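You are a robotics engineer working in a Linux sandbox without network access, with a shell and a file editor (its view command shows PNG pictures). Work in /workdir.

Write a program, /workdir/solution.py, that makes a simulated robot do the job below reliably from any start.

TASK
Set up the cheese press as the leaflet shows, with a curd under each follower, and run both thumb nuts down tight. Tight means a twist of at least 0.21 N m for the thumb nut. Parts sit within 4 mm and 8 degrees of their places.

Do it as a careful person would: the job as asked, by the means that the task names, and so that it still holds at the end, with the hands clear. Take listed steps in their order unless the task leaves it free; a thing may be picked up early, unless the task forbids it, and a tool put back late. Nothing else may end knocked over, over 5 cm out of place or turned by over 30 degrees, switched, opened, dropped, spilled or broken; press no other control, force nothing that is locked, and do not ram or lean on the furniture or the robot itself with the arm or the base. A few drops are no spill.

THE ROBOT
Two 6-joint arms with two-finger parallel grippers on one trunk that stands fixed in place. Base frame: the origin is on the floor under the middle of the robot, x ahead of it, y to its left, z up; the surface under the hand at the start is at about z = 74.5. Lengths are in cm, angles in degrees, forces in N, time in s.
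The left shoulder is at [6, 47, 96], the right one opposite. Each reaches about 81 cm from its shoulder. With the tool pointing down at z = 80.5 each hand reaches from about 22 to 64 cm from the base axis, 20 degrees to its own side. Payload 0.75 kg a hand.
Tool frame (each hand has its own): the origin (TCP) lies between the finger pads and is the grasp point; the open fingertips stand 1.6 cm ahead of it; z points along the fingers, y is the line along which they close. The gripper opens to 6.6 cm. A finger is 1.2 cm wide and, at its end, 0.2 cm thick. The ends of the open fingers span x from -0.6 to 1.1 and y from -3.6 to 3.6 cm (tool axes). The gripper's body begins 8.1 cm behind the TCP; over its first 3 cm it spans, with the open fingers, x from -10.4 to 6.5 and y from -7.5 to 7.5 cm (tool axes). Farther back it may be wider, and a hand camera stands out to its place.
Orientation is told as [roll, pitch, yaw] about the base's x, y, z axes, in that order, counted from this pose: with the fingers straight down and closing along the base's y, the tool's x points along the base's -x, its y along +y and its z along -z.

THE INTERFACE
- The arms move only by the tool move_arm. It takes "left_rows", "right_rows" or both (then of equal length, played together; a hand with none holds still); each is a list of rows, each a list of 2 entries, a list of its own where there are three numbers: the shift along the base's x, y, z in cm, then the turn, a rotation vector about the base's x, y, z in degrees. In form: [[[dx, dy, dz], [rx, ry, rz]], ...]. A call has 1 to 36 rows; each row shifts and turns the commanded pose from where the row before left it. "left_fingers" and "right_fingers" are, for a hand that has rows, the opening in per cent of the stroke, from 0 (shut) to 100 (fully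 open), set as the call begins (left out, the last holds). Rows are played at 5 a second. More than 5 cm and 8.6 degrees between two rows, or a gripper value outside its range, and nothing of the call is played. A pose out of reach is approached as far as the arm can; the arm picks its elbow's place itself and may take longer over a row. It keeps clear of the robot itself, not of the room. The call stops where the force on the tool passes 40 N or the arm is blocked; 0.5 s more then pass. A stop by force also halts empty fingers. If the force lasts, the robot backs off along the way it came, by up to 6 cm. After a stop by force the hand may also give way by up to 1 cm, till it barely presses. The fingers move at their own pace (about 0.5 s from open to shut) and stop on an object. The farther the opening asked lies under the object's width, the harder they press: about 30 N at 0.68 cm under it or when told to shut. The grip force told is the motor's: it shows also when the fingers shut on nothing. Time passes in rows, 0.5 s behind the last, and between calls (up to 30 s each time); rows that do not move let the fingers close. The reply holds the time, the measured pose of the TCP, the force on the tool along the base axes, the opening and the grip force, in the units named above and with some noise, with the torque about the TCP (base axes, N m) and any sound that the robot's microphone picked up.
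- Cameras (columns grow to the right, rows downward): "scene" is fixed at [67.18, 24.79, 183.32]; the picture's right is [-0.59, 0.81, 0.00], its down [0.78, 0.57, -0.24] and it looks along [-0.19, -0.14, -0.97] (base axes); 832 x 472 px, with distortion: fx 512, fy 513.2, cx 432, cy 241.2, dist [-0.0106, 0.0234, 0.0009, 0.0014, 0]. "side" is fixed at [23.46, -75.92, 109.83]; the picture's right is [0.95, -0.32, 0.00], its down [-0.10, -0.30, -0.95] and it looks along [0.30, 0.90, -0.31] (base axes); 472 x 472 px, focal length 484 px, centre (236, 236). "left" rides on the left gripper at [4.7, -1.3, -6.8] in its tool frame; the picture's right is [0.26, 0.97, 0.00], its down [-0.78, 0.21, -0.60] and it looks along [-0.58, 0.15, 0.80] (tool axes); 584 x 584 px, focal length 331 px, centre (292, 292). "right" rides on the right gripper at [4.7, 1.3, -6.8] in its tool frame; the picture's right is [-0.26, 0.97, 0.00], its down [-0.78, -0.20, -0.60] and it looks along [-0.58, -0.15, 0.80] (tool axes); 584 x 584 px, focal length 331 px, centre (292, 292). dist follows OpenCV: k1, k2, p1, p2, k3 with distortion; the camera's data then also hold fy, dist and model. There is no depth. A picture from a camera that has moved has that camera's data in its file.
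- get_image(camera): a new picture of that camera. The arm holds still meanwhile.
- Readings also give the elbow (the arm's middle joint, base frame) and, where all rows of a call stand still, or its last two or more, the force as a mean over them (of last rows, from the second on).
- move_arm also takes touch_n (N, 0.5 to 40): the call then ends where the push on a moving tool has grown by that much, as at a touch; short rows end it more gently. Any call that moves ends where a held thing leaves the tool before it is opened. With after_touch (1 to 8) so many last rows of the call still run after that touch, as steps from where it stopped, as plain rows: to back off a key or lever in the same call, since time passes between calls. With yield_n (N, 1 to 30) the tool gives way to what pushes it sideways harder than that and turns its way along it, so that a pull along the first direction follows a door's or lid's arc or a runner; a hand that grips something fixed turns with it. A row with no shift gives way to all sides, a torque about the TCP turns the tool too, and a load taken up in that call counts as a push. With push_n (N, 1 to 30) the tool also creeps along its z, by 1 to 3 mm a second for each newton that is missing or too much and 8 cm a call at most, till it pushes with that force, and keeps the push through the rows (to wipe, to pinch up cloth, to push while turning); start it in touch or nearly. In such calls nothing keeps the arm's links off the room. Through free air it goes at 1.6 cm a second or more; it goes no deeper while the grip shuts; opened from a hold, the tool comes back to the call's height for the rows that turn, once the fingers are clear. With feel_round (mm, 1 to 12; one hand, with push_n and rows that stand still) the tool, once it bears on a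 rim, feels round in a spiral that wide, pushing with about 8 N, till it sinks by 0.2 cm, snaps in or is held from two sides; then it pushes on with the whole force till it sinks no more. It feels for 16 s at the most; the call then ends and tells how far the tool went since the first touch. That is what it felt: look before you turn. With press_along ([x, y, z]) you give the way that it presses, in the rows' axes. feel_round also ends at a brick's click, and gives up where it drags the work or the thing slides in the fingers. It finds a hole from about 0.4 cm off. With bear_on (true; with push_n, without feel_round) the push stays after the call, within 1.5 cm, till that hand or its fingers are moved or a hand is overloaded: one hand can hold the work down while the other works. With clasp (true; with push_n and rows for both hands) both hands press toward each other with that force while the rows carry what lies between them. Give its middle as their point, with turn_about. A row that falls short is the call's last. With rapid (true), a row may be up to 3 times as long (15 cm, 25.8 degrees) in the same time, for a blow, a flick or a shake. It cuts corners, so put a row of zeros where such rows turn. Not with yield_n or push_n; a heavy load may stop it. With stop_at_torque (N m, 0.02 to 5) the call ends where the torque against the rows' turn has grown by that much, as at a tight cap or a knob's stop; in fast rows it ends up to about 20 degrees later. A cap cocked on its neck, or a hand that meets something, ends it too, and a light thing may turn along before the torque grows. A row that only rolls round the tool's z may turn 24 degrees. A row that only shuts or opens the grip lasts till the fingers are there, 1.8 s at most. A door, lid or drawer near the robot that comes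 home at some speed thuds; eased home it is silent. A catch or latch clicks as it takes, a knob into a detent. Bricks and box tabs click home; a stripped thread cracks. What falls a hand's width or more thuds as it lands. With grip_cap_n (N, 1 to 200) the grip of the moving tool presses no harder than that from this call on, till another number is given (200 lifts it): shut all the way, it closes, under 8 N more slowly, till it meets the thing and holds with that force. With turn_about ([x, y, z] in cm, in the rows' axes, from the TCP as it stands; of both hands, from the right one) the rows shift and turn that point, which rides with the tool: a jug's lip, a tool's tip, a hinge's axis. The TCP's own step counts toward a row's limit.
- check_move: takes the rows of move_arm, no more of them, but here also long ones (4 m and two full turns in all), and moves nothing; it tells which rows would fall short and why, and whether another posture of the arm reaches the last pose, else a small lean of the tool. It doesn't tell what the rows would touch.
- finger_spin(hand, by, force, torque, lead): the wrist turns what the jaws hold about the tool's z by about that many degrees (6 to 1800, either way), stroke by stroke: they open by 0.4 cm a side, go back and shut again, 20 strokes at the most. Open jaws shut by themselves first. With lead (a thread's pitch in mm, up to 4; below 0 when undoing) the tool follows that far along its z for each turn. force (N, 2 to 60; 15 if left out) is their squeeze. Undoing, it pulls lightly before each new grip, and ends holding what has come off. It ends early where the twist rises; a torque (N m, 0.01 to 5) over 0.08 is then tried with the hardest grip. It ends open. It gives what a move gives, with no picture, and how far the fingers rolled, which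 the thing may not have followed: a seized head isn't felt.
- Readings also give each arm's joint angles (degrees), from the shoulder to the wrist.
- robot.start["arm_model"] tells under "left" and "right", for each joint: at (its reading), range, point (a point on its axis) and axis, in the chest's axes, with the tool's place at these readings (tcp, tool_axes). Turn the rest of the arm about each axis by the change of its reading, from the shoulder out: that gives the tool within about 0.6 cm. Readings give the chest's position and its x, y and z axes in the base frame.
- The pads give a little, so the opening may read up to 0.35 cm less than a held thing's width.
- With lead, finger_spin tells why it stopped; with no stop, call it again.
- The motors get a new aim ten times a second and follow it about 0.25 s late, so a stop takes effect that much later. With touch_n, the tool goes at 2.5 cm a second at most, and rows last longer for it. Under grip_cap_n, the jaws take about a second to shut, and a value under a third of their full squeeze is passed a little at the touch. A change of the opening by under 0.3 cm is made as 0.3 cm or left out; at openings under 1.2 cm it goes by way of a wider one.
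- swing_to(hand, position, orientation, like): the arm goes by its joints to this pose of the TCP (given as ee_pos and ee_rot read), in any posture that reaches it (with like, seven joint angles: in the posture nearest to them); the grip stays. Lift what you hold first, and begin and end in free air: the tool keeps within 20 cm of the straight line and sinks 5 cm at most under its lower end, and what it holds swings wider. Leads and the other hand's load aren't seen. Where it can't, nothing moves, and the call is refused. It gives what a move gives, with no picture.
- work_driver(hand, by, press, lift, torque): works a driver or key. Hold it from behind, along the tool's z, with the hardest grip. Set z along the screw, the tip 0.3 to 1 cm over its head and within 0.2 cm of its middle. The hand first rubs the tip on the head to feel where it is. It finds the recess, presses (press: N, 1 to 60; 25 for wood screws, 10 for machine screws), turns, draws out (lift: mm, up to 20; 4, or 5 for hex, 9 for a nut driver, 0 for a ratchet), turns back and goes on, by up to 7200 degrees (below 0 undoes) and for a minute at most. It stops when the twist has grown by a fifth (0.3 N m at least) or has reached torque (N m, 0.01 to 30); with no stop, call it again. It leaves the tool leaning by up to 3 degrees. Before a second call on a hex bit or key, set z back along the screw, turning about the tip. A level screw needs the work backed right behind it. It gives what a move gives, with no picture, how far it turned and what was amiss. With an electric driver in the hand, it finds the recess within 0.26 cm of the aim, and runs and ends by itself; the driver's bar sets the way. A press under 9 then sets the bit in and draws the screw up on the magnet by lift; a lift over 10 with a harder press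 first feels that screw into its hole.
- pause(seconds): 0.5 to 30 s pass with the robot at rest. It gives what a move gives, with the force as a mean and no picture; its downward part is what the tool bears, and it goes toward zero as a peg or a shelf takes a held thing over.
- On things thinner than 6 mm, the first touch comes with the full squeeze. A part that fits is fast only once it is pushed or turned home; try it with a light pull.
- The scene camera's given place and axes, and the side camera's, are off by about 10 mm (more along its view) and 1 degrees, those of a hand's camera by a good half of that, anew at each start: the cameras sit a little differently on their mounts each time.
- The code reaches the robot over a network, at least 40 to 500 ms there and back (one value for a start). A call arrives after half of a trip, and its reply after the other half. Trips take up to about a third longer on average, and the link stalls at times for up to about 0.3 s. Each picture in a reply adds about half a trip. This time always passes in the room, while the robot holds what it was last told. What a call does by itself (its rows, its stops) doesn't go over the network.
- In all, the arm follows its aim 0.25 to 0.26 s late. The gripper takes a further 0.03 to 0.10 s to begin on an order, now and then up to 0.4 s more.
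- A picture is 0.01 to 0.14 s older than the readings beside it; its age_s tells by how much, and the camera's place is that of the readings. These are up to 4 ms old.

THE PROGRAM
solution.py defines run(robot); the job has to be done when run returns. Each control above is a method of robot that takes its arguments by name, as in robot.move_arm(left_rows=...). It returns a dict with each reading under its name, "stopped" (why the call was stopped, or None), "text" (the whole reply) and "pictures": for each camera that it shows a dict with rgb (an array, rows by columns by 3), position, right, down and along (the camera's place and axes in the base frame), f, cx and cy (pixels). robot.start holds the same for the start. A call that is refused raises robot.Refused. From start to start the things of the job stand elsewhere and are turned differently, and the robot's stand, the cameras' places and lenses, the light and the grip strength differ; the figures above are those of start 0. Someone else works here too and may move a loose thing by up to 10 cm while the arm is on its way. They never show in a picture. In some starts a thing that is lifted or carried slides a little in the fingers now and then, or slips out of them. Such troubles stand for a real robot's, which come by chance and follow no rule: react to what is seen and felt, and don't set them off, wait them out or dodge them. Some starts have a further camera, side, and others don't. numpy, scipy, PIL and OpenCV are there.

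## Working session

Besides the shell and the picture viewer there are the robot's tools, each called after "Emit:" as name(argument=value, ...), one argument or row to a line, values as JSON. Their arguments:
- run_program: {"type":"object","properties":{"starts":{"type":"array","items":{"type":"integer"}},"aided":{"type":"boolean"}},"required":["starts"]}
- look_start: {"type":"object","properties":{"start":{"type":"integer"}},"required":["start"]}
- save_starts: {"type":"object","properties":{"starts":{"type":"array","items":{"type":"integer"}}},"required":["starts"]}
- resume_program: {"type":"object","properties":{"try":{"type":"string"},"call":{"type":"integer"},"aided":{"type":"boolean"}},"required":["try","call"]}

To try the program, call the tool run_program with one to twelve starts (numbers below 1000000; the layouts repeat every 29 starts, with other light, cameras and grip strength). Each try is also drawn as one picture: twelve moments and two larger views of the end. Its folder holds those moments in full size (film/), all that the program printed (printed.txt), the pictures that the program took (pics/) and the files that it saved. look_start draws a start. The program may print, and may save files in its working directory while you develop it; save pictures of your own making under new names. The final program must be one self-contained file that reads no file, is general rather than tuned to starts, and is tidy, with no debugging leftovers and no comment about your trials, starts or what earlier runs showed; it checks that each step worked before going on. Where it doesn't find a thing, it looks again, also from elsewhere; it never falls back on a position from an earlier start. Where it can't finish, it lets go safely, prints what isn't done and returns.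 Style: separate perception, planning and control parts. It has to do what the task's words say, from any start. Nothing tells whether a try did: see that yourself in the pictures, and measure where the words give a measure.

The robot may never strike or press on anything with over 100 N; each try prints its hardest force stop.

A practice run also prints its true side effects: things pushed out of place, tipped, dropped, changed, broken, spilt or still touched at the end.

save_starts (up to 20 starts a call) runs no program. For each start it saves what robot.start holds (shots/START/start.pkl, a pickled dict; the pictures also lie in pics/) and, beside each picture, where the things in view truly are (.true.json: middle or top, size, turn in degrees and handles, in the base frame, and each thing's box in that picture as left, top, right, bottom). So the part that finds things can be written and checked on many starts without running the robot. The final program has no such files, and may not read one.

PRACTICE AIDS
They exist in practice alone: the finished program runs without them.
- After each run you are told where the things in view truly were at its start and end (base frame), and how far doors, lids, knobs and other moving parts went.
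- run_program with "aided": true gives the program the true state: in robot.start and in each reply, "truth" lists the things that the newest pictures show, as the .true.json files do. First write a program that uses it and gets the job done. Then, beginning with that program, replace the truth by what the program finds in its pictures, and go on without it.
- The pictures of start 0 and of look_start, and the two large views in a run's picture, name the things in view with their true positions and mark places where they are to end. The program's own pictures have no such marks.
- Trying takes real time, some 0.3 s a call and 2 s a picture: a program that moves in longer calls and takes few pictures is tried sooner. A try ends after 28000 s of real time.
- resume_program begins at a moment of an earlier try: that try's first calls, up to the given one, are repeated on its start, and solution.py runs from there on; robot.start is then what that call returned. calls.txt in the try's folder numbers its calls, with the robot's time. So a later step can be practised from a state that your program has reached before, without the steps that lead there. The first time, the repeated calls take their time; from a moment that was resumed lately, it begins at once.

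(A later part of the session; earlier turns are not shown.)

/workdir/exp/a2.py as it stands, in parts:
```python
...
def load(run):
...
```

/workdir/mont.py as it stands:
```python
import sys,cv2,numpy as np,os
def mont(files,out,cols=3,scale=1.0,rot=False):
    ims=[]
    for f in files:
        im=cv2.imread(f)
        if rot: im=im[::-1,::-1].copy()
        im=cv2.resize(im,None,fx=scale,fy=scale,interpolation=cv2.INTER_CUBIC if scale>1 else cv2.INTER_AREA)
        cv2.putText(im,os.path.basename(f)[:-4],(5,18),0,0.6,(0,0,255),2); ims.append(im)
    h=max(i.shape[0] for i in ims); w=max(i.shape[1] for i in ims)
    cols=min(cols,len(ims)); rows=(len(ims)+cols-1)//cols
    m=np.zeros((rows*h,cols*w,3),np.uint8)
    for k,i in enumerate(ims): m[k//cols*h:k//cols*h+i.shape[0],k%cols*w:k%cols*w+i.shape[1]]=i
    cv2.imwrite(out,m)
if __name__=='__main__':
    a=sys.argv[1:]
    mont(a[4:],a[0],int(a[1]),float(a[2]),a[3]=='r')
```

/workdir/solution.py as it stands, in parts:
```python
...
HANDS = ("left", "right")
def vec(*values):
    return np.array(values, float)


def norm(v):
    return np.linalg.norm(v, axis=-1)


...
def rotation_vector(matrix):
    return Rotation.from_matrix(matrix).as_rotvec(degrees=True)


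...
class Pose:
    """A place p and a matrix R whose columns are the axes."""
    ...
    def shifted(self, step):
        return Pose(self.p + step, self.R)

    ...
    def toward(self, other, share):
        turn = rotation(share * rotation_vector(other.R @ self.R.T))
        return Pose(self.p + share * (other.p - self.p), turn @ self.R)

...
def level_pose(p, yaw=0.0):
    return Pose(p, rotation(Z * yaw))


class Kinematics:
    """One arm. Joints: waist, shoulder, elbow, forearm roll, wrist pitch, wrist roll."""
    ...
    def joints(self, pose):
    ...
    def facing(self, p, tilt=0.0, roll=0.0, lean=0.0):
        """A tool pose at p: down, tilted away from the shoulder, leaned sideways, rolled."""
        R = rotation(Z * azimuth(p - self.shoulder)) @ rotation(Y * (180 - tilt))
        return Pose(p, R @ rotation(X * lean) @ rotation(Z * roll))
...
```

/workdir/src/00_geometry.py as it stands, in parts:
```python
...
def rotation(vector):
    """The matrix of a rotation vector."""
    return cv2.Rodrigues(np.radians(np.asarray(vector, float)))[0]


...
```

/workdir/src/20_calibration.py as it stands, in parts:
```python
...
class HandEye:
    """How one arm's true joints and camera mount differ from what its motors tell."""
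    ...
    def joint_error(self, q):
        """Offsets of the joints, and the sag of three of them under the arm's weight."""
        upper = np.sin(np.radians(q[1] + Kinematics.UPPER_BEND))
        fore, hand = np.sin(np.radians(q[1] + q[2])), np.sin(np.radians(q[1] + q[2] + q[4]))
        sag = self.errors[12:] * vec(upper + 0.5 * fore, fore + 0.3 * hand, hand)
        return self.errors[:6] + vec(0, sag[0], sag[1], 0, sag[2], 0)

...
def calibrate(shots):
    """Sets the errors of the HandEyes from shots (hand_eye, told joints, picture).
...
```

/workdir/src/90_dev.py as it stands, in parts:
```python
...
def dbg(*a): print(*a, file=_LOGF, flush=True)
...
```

View /workdir/v/a.png

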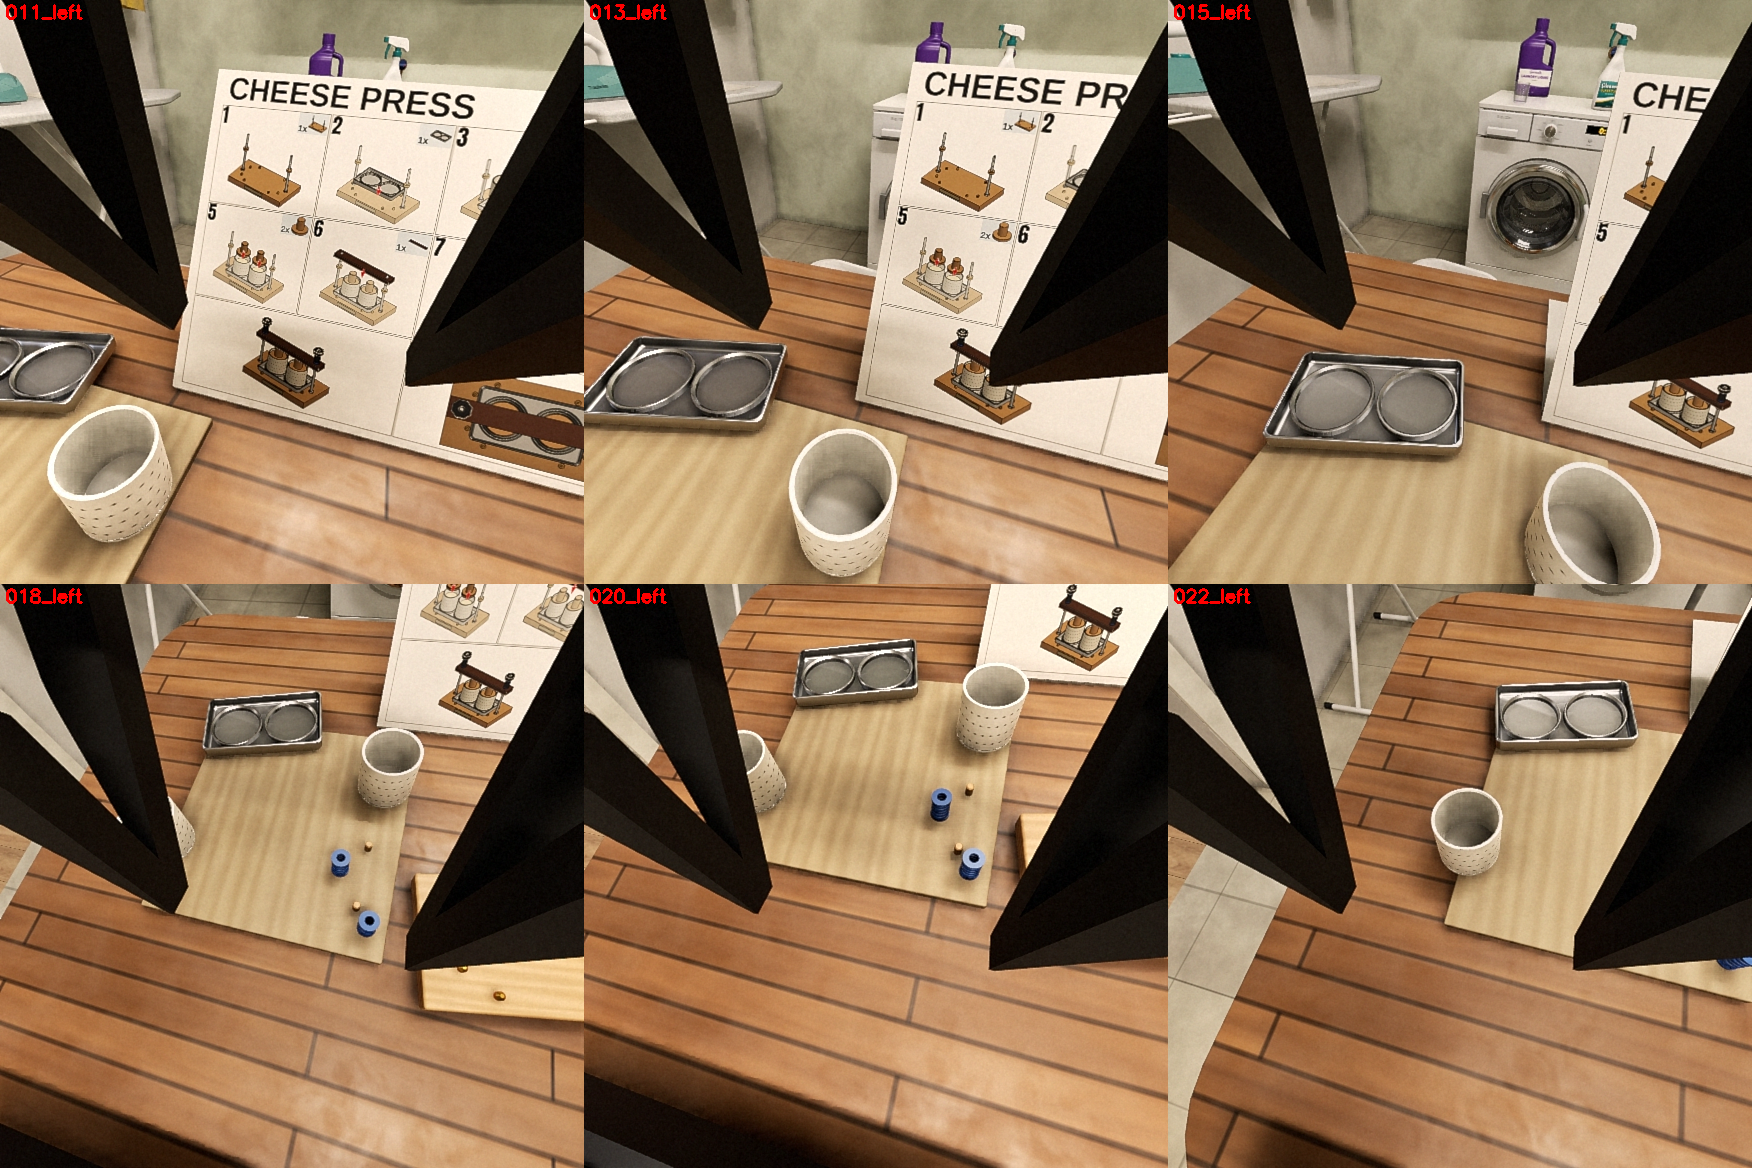

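View /workdir/v/b.png

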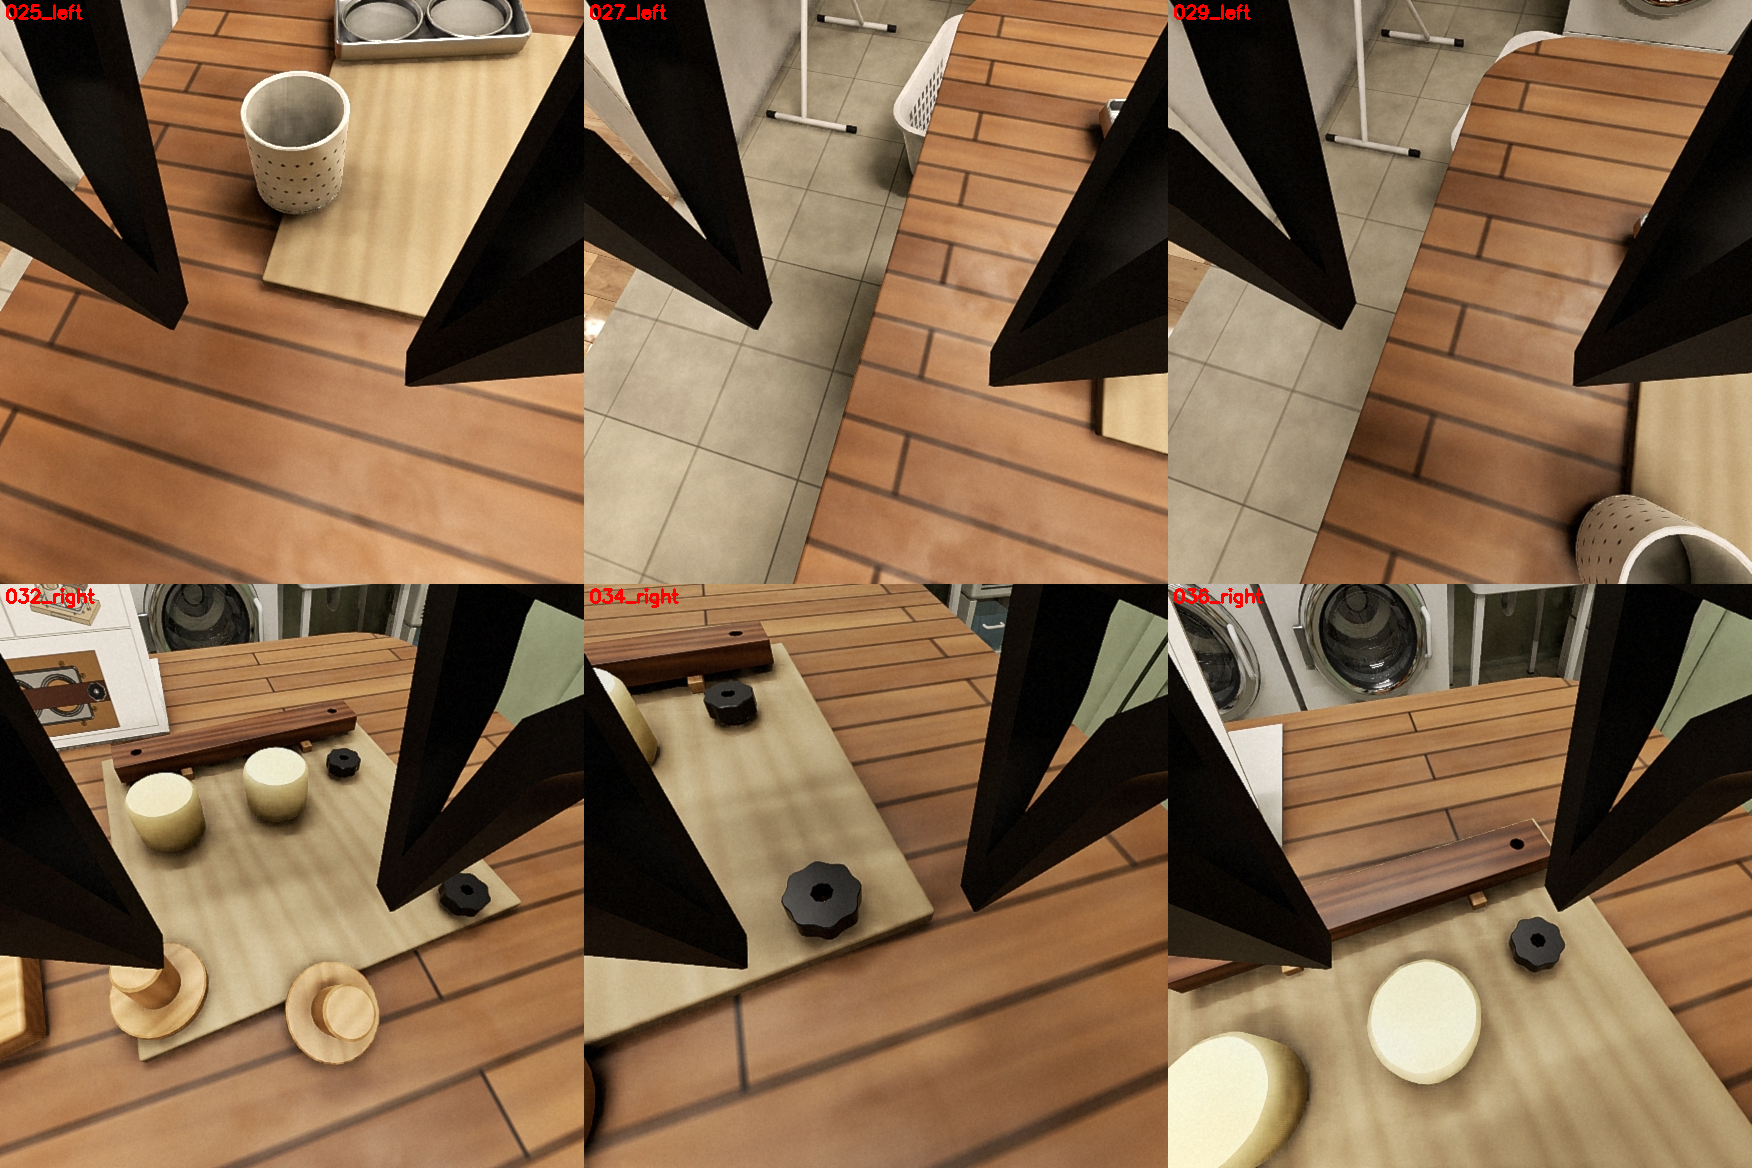

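```bash
cd /workdir; cat > build.sh <<'EOF'
#!/bin/bash
# ./build.sh            -> final file
# ./build.sh dev        -> final + harness
# ./build.sh exp/x.py   -> library parts + experiment + harness
cd /workdir
LIB=$(ls src/[0-5]*.py)
if [ -z "$1" ]; then cat $LIB src/[6-8]*.py > solution.py
elif [ "$1" = dev ]; then cat $LIB src/[6-8]*.py src/90_dev.py > solution.py
else cat $LIB $(ls src/[6-8]*.py 2>/dev/null) "$1" src/90_dev.py > solution.py; fi
cat $LIB $(ls src/[6-8]*.py 2>/dev/null) > S.py
python -m py_compile solution.py && wc -l solution.py
EOF
chmod +x build.sh
cat > src/50_control.py <<'EOF'


# ======================================================================================
# CONTROL
# ======================================================================================

class Arm:
    """One arm: what it reads, where it truly is, and the commands that its friction asks for."""

    STICTION = vec(0.2, 0.95, 0.5, 0.5, 0.3, 0.25)
    FULL_OPENING = 6.6

    def __init__(self, hand, start):
        self.hand = hand
        self.kinematics = Kinematics((6, 47 if hand == "left" else -47, 96))
        self.eye = HandEye(self.kinematics)
        self.read(start)
        self.command = self.kinematics.pose(self.told)
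        self.lead_up, self.lead_down = self.STICTION.copy(), -self.STICTION

    def read(self, reply):
        R = Rotation.from_euler("xyz", reply[self.hand + "_ee_rot"], degrees=True).as_matrix()
        self.told = self.kinematics.joints(Pose(reply[self.hand + "_ee_pos"], R @ np.diag([-1.0, 1, -1])))
        self.opening = reply[self.hand + "_width"]

    @property
    def tool(self):
        return self.eye.tool(self.told)

    def aim(self, pose):
        """The joint readings at which the tool truly has this pose."""
        q = self.kinematics.joints(pose)
        return q - self.eye.joint_error(q - self.eye.errors[:6])

    def commands(self, path):
        """Commanded poses for a path of joint readings: each joint is led by its friction."""
        lead = self.kinematics.joints(self.command) - self.told
        poses = []
        for before, q in zip([self.told] + path, path):
            lead = np.where(q - before > 0.01, self.lead_up, np.where(q - before < -0.01, self.lead_down, lead))
            poses.append(self.kinematics.pose(q + lead))
        return poses

    def rows(self, poses):
        rows = []
        for pose in poses:
            shift, turn = pose.p - self.command.p, rotation_vector(pose.R @ self.command.R.T)
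            parts = int(max(norm(shift) / 4.9, norm(turn) / 8.4)) + 1
            rows += [[(shift / parts).tolist(), (turn / parts).tolist()]] * parts
            self.command = pose
        return rows

    def learn_friction(self, before, way):
        """Takes the lag that a free move has left as the lead of the next."""
        lag = self.kinematics.joints(self.command) - self.told
        moved = (self.told - before) * np.sign(way) > 0.12
        up, down = moved & (way > 0), moved & (way < 0)
        change = np.where(up, lag - self.lead_up, 0) + np.where(down, lag - self.lead_down, 0)
        self.lead_up += change * np.where(up, 0.7, 0.5)
        self.lead_down += change * np.where(down, 0.7, 0.5)
        self.lead_up = np.where(~moved & (way > 0), np.maximum(self.lead_up, lag + 0.05), self.lead_up)
        self.lead_down = np.where(~moved & (way < 0), np.minimum(self.lead_down, lag - 0.05), self.lead_down)


class Rig:
    """Both arms and the calls to the robot."""

    STILL = [[0, 0, 0], [0, 0, 0]]

    def __init__(self, robot):
        self.robot = robot
        self.left, self.right = self.arms = [Arm(hand, robot.start) for hand in HANDS]

    def call(self, name, **arguments):
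        reply = getattr(self.robot, name)(**arguments)
        for arm in self.arms:
            arm.read(reply)
        return reply

    def play(self, paths, learn=True, **options):
        """Moves arms along paths of joint readings. Returns why it was stopped, or None."""
        before = {arm: arm.told for arm in paths}
        rows = {arm: arm.rows(arm.commands(path)) for arm, path in paths.items()}
        length = max(len(r) for r in rows.values())
        for first in range(0, length, 36):
            part = {arm.hand + "_rows": (r + [self.STILL] * (length - len(r)))[first:first + 36] for arm, r in rows.items()}
            reply = self.call("move_arm", **part, **options)
            if reply["stopped"]:
                for arm in paths:
                    arm.command = arm.kinematics.pose(arm.told)
                return reply["stopped"]
        for arm, path in paths.items() if learn else ():
            last_leg = path[-1] - ([before[arm]] + path)[max(0, len(path) - 4)]
            arm.learn_friction(before[arm], np.where(last_leg * (path[-1] - before[arm]) > 0, last_leg, 0))
        return None

    def line(self, arm, goal, step=3.0):
        """Joint readings along a straight way that starts and ends gently."""
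        start = arm.tool
        turn = norm(rotation_vector(goal.R @ start.R.T))
        count = int(max(norm(goal.p - start.p) / step, turn / (2.2 * step)) * 1.25) + 2
        shares = np.arange(1, count + 1) / count
        shares = 0.5 * shares + 0.5 * shares ** 2 * (3 - 2 * shares)
        return [arm.aim(start.toward(goal, share)) for share in shares]

    def move(self, arm, goal, step=3.0, **options):
        return self.play({arm: self.line(arm, goal, step)}, **options)

    def fingers(self, arm, opening, **options):
        share = float(np.clip(100 * opening / arm.FULL_OPENING, 0, 100))
        return self.call("move_arm", **{arm.hand + "_rows": [self.STILL], arm.hand + "_fingers": share}, **options)

    def shot(self, arm):
        picture = self.robot.get_image(camera=arm.hand)["pictures"][arm.hand]
        return arm.eye, arm.told, picture
EOF
cat > exp/e5.py <<'EOF'

SURVEY=[(30,22,98,0,0,0),(40,17,98,5,-45,0),(48,19,99,10,45,10),(55,27,98,15,85,0),(60,38,98,10,10,-15),(56,50,99,5,-75,0),(44,54,98,0,-30,20),(33,46,102,-5,20,-15),(42,36,108,20,60,0),(46,33,98,-10,-10,0),(50,32,99,32,-50,15)]
def survey(rig):
    shots=[]
    for x,y,z,t,r,l in SURVEY:
        rig.play({a: rig.line(a,a.kinematics.facing(vec(x,s*y,z),t,s*r,s*l),3.6) for a,s in ((rig.left,1),(rig.right,-1))})
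        shots+=[rig.shot(a) for a in rig.arms]
    return shots
def thing(n): return [t for t in SPY.truth if t['name']==n]
def run(robot):
    rig=Rig(robot); base=thing('cheese press base')[0]
    shots=survey(rig); dbg(calibrate(shots),[a.eye.errors for a in rig.arms])
    a=rig.left; k=a.kinematics
    B=level_pose(base['centre'],base['yaw']); rod=min((B([s*10,0,0]) for s in(-1,1)),key=lambda p:norm(p-k.shoulder))
    def go(p,**o):
        g=k.facing(p,30,0); st=rig.move(a,g,**o); dbg('go',p,'err',a.tool.p-g.p,st,'lag',k.joints(a.command)-a.told,SPY.log[-1][2]['left_contact_force']); return g
    rig.move(rig.right,rig.right.kinematics.facing(vec(30,-25,100)))
    go(vec(rod[0],rod[1],99)); rig.shot(a)
    go(vec(rod[0],rod[1],90)); rig.shot(a)
    g=go(vec(rod[0],rod[1],85.5)); rig.shot(a)
    rig.fingers(a,0); dbg('opening',a.opening); rig.shot(a)
    for i in range(5):
        g=g.shifted(vec(-2.5,0,0)); st=rig.move(a,g,1.0,learn=False); dbg('drag',a.tool.p-g.p,st,'lag',k.joints(a.command)-a.told,SPY.log[-1][2]['left_contact_force']); rig.shot(a); dbg(thing('cheese press base'))
        if st: break
    rig.fingers(a,6.6); rig.move(a,a.tool.shifted(Z*14)); rig.shot(a); robot.get_image(camera='scene')
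    q=a.kinematics.pose(a.told); o=SPY.log[-3][2]
    o=rig.call('swing_to',hand='left',position=[32,20,100],orientation=[0,0,-40],like=o['left_joint angles']); dbg(o['text'])
EOF
./build.sh exp/e5.py
```

```text
488 solution.py
```

Emit:
run_program(
  starts=[0],
  aided=true,
)

```text
start 0: the program ran to its end; ended at 81 s after 57 calls; force stops 0; side effects: none; picture: runs/010_start0/film.png
truly, at the start (base frame, cm): cheese press base middle [44.9, 11.2, 83.3], turned 101.0 degrees; whey pan middle [66.7, 45.7, 76.3], turned 103.0 degrees; cheese mold middle [47.8, 52.1, 78.5], turned -107.0 degrees; cheese curd middle [54.2, -10.2, 77.5], turned -85.0 degrees; follower middle [36.8, -17.6, 77.3], turned 173.0 degrees; cheese mold middle [60.1, 28.6, 78.5], turned -52.0 degrees; cheese curd middle [55.0, -19.2, 77.5], turned -85.0 degrees; follower middle [41.3, -8.2, 77.7], turned -61.0 degrees; press bar middle [63.2, -17.9, 77.1], turned -85.0 degrees; press spring middle [48.5, 31.5, 77.0], turned 86.0 degrees; press spring middle [42.7, 27.6, 77.0], turned -178.0 degrees; thumb nut middle [57.5, -26.4, 76.3], turned 131.0 degrees; thumb nut middle [41.6, -28.9, 76.3], turned 155.0 degrees; second cheese press parts board middle [53.0, -18.8, 75.4], turned -85.0 degrees
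truly, at the end (base frame, cm): cheese press base middle [36.5, 13.7, 83.3], turned 126.0 degrees; whey pan middle [66.6, 45.8, 76.3], turned 102.0 degrees; cheese mold middle [47.9, 52.5, 78.5], turned -108.0 degrees; cheese curd middle [54.2, -10.2, 77.5], turned -85.0 degrees; follower middle [36.8, -17.6, 77.3], turned 173.0 degrees; cheese mold middle [59.7, 28.8, 78.5], turned -53.0 degrees; cheese curd middle [55.0, -19.2, 77.5], turned -85.0 degrees; follower middle [41.3, -8.2, 77.7], turned -61.0 degrees; press bar middle [63.2, -17.9, 77.1], turned -85.0 degrees; press spring middle [48.2, 31.9, 77.0], turned 85.0 degrees; press spring middle [42.3, 28.1, 77.0], turned -179.0 degrees; thumb nut middle [57.5, -26.4, 76.3], turned 131.0 degrees; thumb nut middle [41.6, -28.9, 76.3], turned 155.0 degrees; second cheese press parts board middle [53.0, -18.8, 75.4], turned -85.0 degrees; first cheese press parts board middle [53.3, 39.4, 75.6], turned -91.0 degrees
```

```bash
cd /workdir; cat runs/010_start0/dev.txt | cut -c1-330; ls runs/010_start0/pics | grep png | tail -12
```

```text
(np.float64(0.27591563361256655), np.int64(850)) [array([-0.22,  0.29, -0.57,  0.71,  4.15, -1.1 , -0.16, -0.04, -0.01, -0.05,  0.67, -0.04, -0.09, -0.04,  0.04]), array([-0.39, -0.67,  0.58,  1.32,  1.9 ,  1.3 ,  0.2 , -0.36, -0.23,  0.06,  0.11,  0.08,  0.09, -0.01, -0.02])]
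go [42.99 21.02 99.  ] err [ 0.09 -0.12  0.3 ] None lag [-0.78  0.8  -0.84  2.53 -0.37 -2.15] [-4.7, 3.9, -0.8]
go [42.99 21.02 90.  ] err [-0.31 -0.15 -0.56] None lag [-0.53  1.02 -0.11  3.29 -0.53 -3.32] [2.0, -0.6, 4.4]
go [42.99 21.02 85.5 ] err [-0.23  0.   -0.07] None lag [-0.43  1.28 -0.15  5.89 -1.03 -6.46] [1.9, -1.2, 4.9]
opening 1.52
drag [ 0.25  0.18 -0.26] None lag [-1.31 -0.59  0.08  7.88 -0.66 -7.98] [11.6, -4.6, -3.5]
[{'name': 'cheese press base', 'centre': [43.7, 11.9, 83.3], 'size': [23.5, 13.0, 17.6], 'yaw': 104.0, 'tilt': 0, 'foot_top_z': [74.5, 92.1]}]
drag [ 0.18  0.11 -0.35] None lag [-1.3  -0.68 -0.12  8.44 -0.15 -8.28] [9.5, -4.4, -3.7]
[{'name': 'cheese press base', 'centre': [42.3, 12.2, 83.3], 'size': [23.5, 13.0, 17.6], 'yaw': 111.0, 'tilt': 0, 'foot_top_z': [74.5, 92.1]}]
drag [-0.07  0.08 -0.36] None lag [-0.93 -0.58 -0.02  8.13  0.17 -8.41] [10.8, -5.9, -7.4]
[{'name': 'cheese press base', 'centre': [40.3, 12.7, 83.3], 'size': [23.5, 13.0, 17.6], 'yaw': 117.0, 'tilt': 0, 'foot_top_z': [74.5, 92.1]}]
drag [-0.12  0.09 -0.39] None lag [-0.95 -0.54 -0.29  7.86  0.69 -7.72] [9.4, -6.5, -7.1]
[{'name': 'cheese press base', 'centre': [38.4, 13.2, 83.3], 'size': [23.5, 13.0, 17.6], 'yaw': 122.0, 'tilt': 0, 'foot_top_z': [74.5, 92.1]}]
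drag [-0.08  0.15 -0.38] None lag [-1.02 -0.58 -0.11  8.37  0.35 -7.89] [10.2, -6.4, -7.1]
[{'name': 'cheese press base', 'centre': [36.5, 13.6, 83.3], 'size': [23.5, 13.0, 17.6], 'yaw': 126.0, 'tilt': 1, 'foot_top_z': [74.5, 92.2]}]
time: 81.2
left_ee_pos: [31.77, 20.22, 99.57]
left_ee_rot: [0.2, 0.7, -40.0]
left_contact_force: [-6.8, 7.2, -3.6]
left_moment: [-0.06, -0.15, 0.02]
left_width: 6.59
left_finger_force: 0.1
left_joint angles: [46.1, 4.0, 0.0, 97.5, -0.1, 79.3, 6.1]
left_elbow: [11.61, 41.21, 125.5]
right_ee_pos: [31.01, -24.43, 101.16]
right_ee_rot: [-1.5, -2.8, 44.9]
right_contact_force: [1.6, 2.2, -1.5]
right_moment: [0.05, -0.04, -0.02]
right_width: 6.59
right_finger_force: 0.1
right_joint angles: [42.9, -5.2, 0.0, 105.4, -1.4, 77.0, -1.7]
right_elbow: [8.31, -44.79, 126.4]
chest position: [0.01, 0.01, 96.0]
chest axes: [[1.0, 0.0, 0.0], [0.0, 1.0, 0.0], [0.0, 0.0, 1.0]]
real s 88 cpu 15
038_right.png
042_left.png
045_left.png
047_left.png
049_left.png
052_left.png
054_left.png
056_left.png
059_left.png
061_left.png
065_left.png
066_scene.png
```

View /workdir/runs/010_start0/film.png

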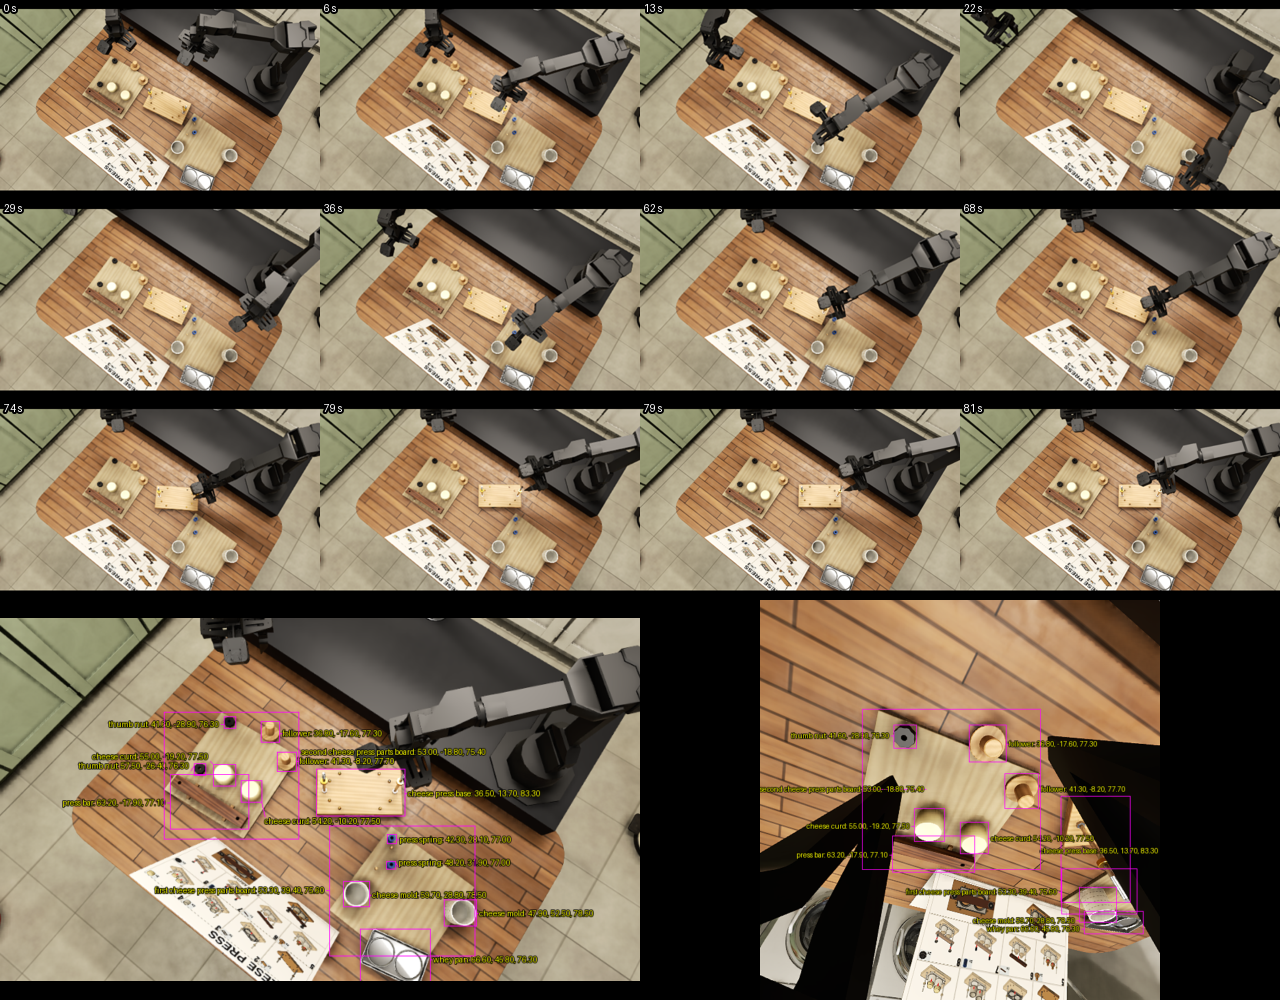

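```bash
cd /workdir
cat > exp/a6.py <<'EOF'
import sys,pickle; sys.path.insert(0,'/workdir')
from S import *
np.set_printoptions(precision=2,suppress=True,linewidth=200)
st,log=pickle.load(open(sys.argv[1]+'/log.pkl','rb'))
a=Arm('left',st); c=a.command
for n,k,o in log:
    if n=='move_arm' and 'left_rows' in k:
        for d,r in k['left_rows']: c=Pose(c.p+d,rotation(r)@c.R)
        a.read(o); T=a.kinematics.pose(a.told)
        print(len(k['left_rows']),o['time'],'q',a.told,'lag',a.kinematics.joints(c)-a.told,'dp',c.p-T.p,'dr',rotation_vector(c.R@T.R.T))
EOF
python exp/a6.py runs/010_start0; python mont.py v/a.png 3 0.8 r runs/010_start0/pics/0{42,45,47,49,52,61}_left.png
```

```text
9 2.6 q [-45.33  -0.29 105.68  -1.53  75.54   1.26] lag [-0.64 -1.04  0.75  1.03 -1.39 -1.01] dp [ 0.03 -0.08  0.24] dr [-0.48 -1.88  0.12]
9 5.6 q [-41.52  16.16  84.55   0.57  74.2  -44.84] lag [-0.3   0.88 -1.01  0.7   0.51 -1.04] dp [ 0.23 -0.2  -0.16] dr [ 0.69 -0.13  0.62]
15 9.9 q [-29.37  24.62  70.34 -11.62  77.41  51.29] lag [-0.42 -0.47  0.96  0.86 -2.01 -0.  ] dp [ 0.21 -0.18 -0.09] dr [ 0.04 -1.74 -0.11]
7 12.5 q [-22.39  25.    70.78   0.07  69.68  85.35] lag [-0.2  -2.    2.36  1.09 -3.22 -0.57] dp [0.13 0.12 0.71] dr [-0.24 -3.01  0.19]
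16 17.0 q [-15.36  33.25  58.91  15.97  78.7    1.77] lag [-0.12  0.54 -0.69  1.27  0.03 -1.11] dp [0.34 0.23 0.01] dr [ 0.94 -0.71  0.89]
17 21.7 q [  2.96  25.9   68.59   1.37  80.23 -76.  ] lag [ 0.32 -1.58 -0.22 -0.63  0.11 -0.02] dp [-0.04  0.06  1.5 ] dr [-0.54 -1.73  0.37]
8 24.8 q [ 21.35   8.31  97.05 -20.76  78.47 -15.  ] lag [-0.7  -1.34  0.11  0.47 -0.21 -0.4 ] dp [-0.01 -0.33  0.78] dr [ 0.92 -1.03 -0.37]
13 28.7 q [-12.25 -12.15 111.34  13.52  87.47   9.3 ] lag [-0.75 -1.14  0.94  1.25 -0.64 -0.74] dp [-0.2   0.12  0.16] dr [ 1.04 -1.25 -0.39]
11 32.1 q [-16.8   -9.35  98.24  -0.62  71.15  60.23] lag [-0.67  0.12  0.52  1.06 -2.5  -0.84] dp [ 0.62 -0.29 -0.11] dr [ 0.18 -2.    0.13]
13 36.0 q [-19.39  19.98  78.56   0.26  91.05  -9.75] lag [-0.38  0.92 -0.83  0.61 -0.24 -1.04] dp [ 0.41 -0.22 -0.31] dr [ 0.68 -0.41  0.55]
10 39.4 q [-11.19   4.78 105.95 -27.73  42.3  -22.16] lag [ 0.01 -1.23 -0.29  0.47 -0.03 -0.46] dp [0.08 0.09 1.14] dr [-0.05 -1.42  0.23]
14 60.5 q [-34.56   1.13 107.38  -1.99  37.12   2.61] lag [-0.78  0.8  -0.84  2.53 -0.37 -2.15] dp [ 0.38 -0.39  0.  ] dr [ 0.74 -1.    0.19]
5 62.5 q [-35.03   9.65 116.73  -1.86  20.64   3.05] lag [-0.53  1.02 -0.11  3.29 -0.53 -3.32] dp [ 0.08 -0.08 -0.65] dr [ 0.9  -0.17  0.29]
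3 64.0 q [-34.65  14.55 119.33  -3.66  12.85   4.19] lag [-0.43  1.28 -0.15  5.89 -1.03 -6.46] dp [ 0.19 -0.01 -0.75] dr [ 0.62 -0.29  0.86]
1 65.8 q [-34.8   14.68 119.55  -5.    12.52   5.47] lag [-0.28  1.15 -0.37  7.24 -0.7  -7.73] dp [ 0.37  0.13 -0.59] dr [ 0.82 -0.44  1.12]
4 67.6 q [-36.73  12.29 123.62   2.19  10.49  -4.26] lag [-1.31 -0.59  0.08  7.88 -0.66 -7.98] dp [-0.11 -0.61  0.57] dr [-0.03 -1.63 -0.4 ]
5 69.5 q [-39.53   9.61 128.11   8.04   8.74 -12.64] lag [-1.3  -0.68 -0.12  8.44 -0.15 -8.28] dp [-0.1  -0.62  0.66] dr [ 0.01 -1.6  -0.68]
5 71.6 q [-43.06   6.82 132.01  16.25   8.85 -23.02] lag [-0.93 -0.58 -0.02  8.13  0.17 -8.41] dp [-0.   -0.3   0.49] dr [-0.   -1.23  0.06]
5 73.6 q [-46.61   4.21 135.97  25.29   8.24 -35.45] lag [-0.95 -0.54 -0.29  7.86  0.69 -7.72] dp [ 0.08 -0.32  0.54] dr [ 0.22 -1.4  -0.26]
5 75.5 q [-50.58   1.8  139.16  33.33   9.2  -47.22] lag [-1.02 -0.58 -0.11  8.37  0.35 -7.89] dp [ 0.07 -0.4   0.56] dr [-0.11 -1.78 -0.69]
1 76.9 q [-51.1    1.48 139.2   33.49   9.67 -46.85] lag [-0.5  -0.27 -0.14  8.21 -0.12 -8.26] dp [ 0.29 -0.31  0.44] dr [-0.54 -1.49  0.09]
7 79.0 q [-50.78 -15.37 124.86   9.97  39.46 -20.47] lag [-0.82 -0.58 -0.71  2.43  0.02 -2.92] dp [ 0.22 -0.27  0.95] dr [-0.8  -1.61  0.85]
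```

View /workdir/v/a.png

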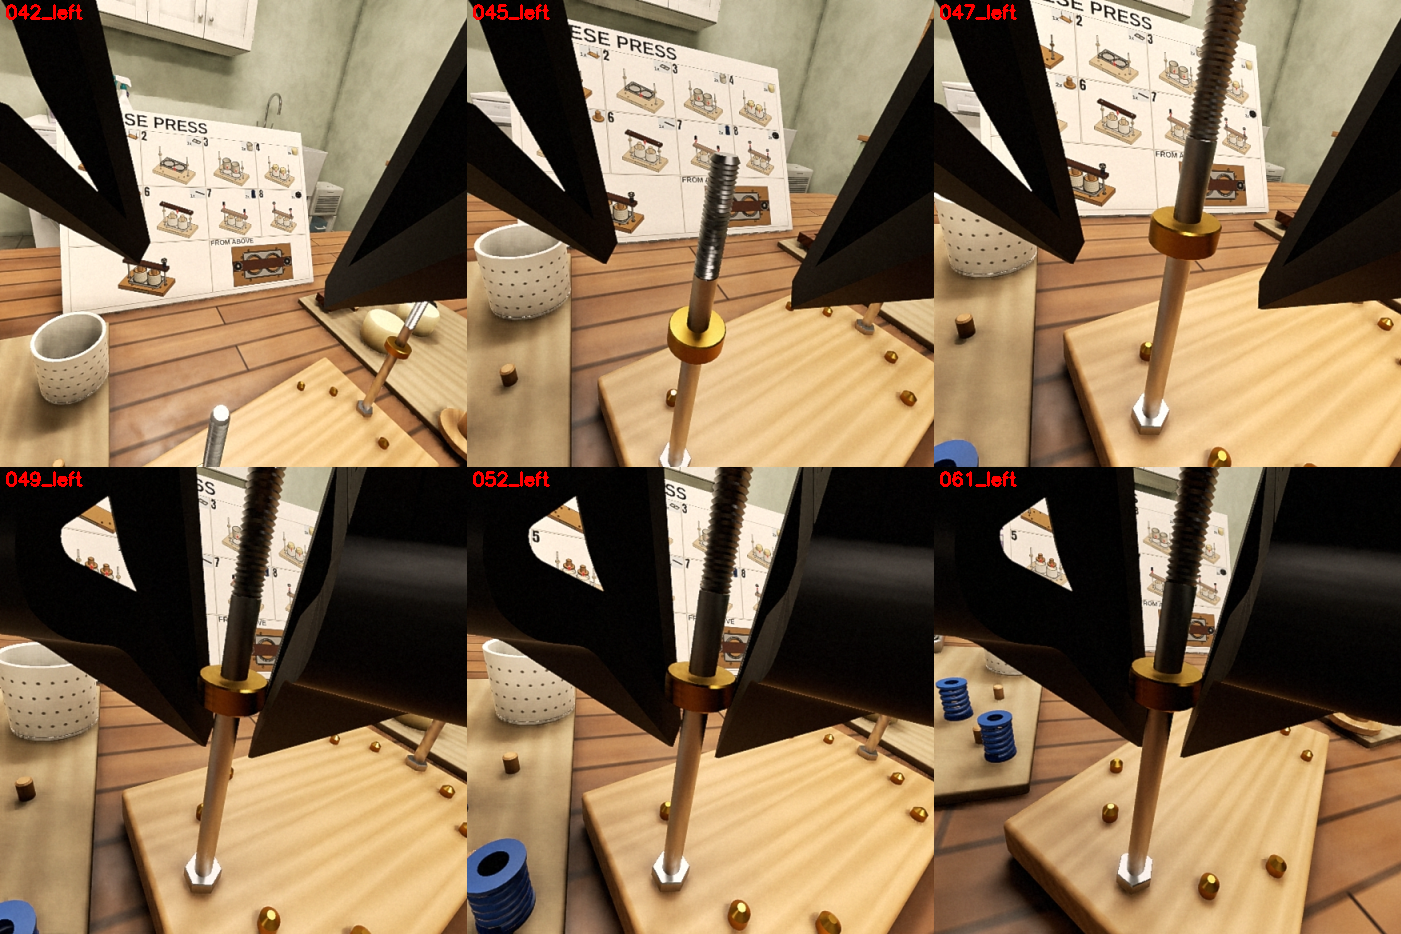

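```bash
cd /workdir; python mont.py v/a.png 6 0.55 r $(ls runs/010_start0/pics/*_left.png | sed -n 2,12p) runs/010_start0/pics/000_left.png $(ls runs/010_start0/pics/*_right.png | sed -n 2,12p) runs/010_start0/pics/000_right.png; python - <<'EOF'
import cv2,numpy as np
ims=[cv2.resize(cv2.imread(f'/workdir/shots/{s}/pics/000_scene.png')[60:472,60:780],None,fx=0.45,fy=0.45,interpolation=cv2.INTER_AREA) for s in range(29)]
for s,i in enumerate(ims): cv2.putText(i,str(s),(5,20),0,0.7,(0,0,255),2)
ims.append(ims[0]*0)
cv2.imwrite('/workdir/v/b.png',np.vstack([np.hstack(ims[r*6:r*6+6]) for r in range(5)]))
EOF
```

```text
(no output)
```

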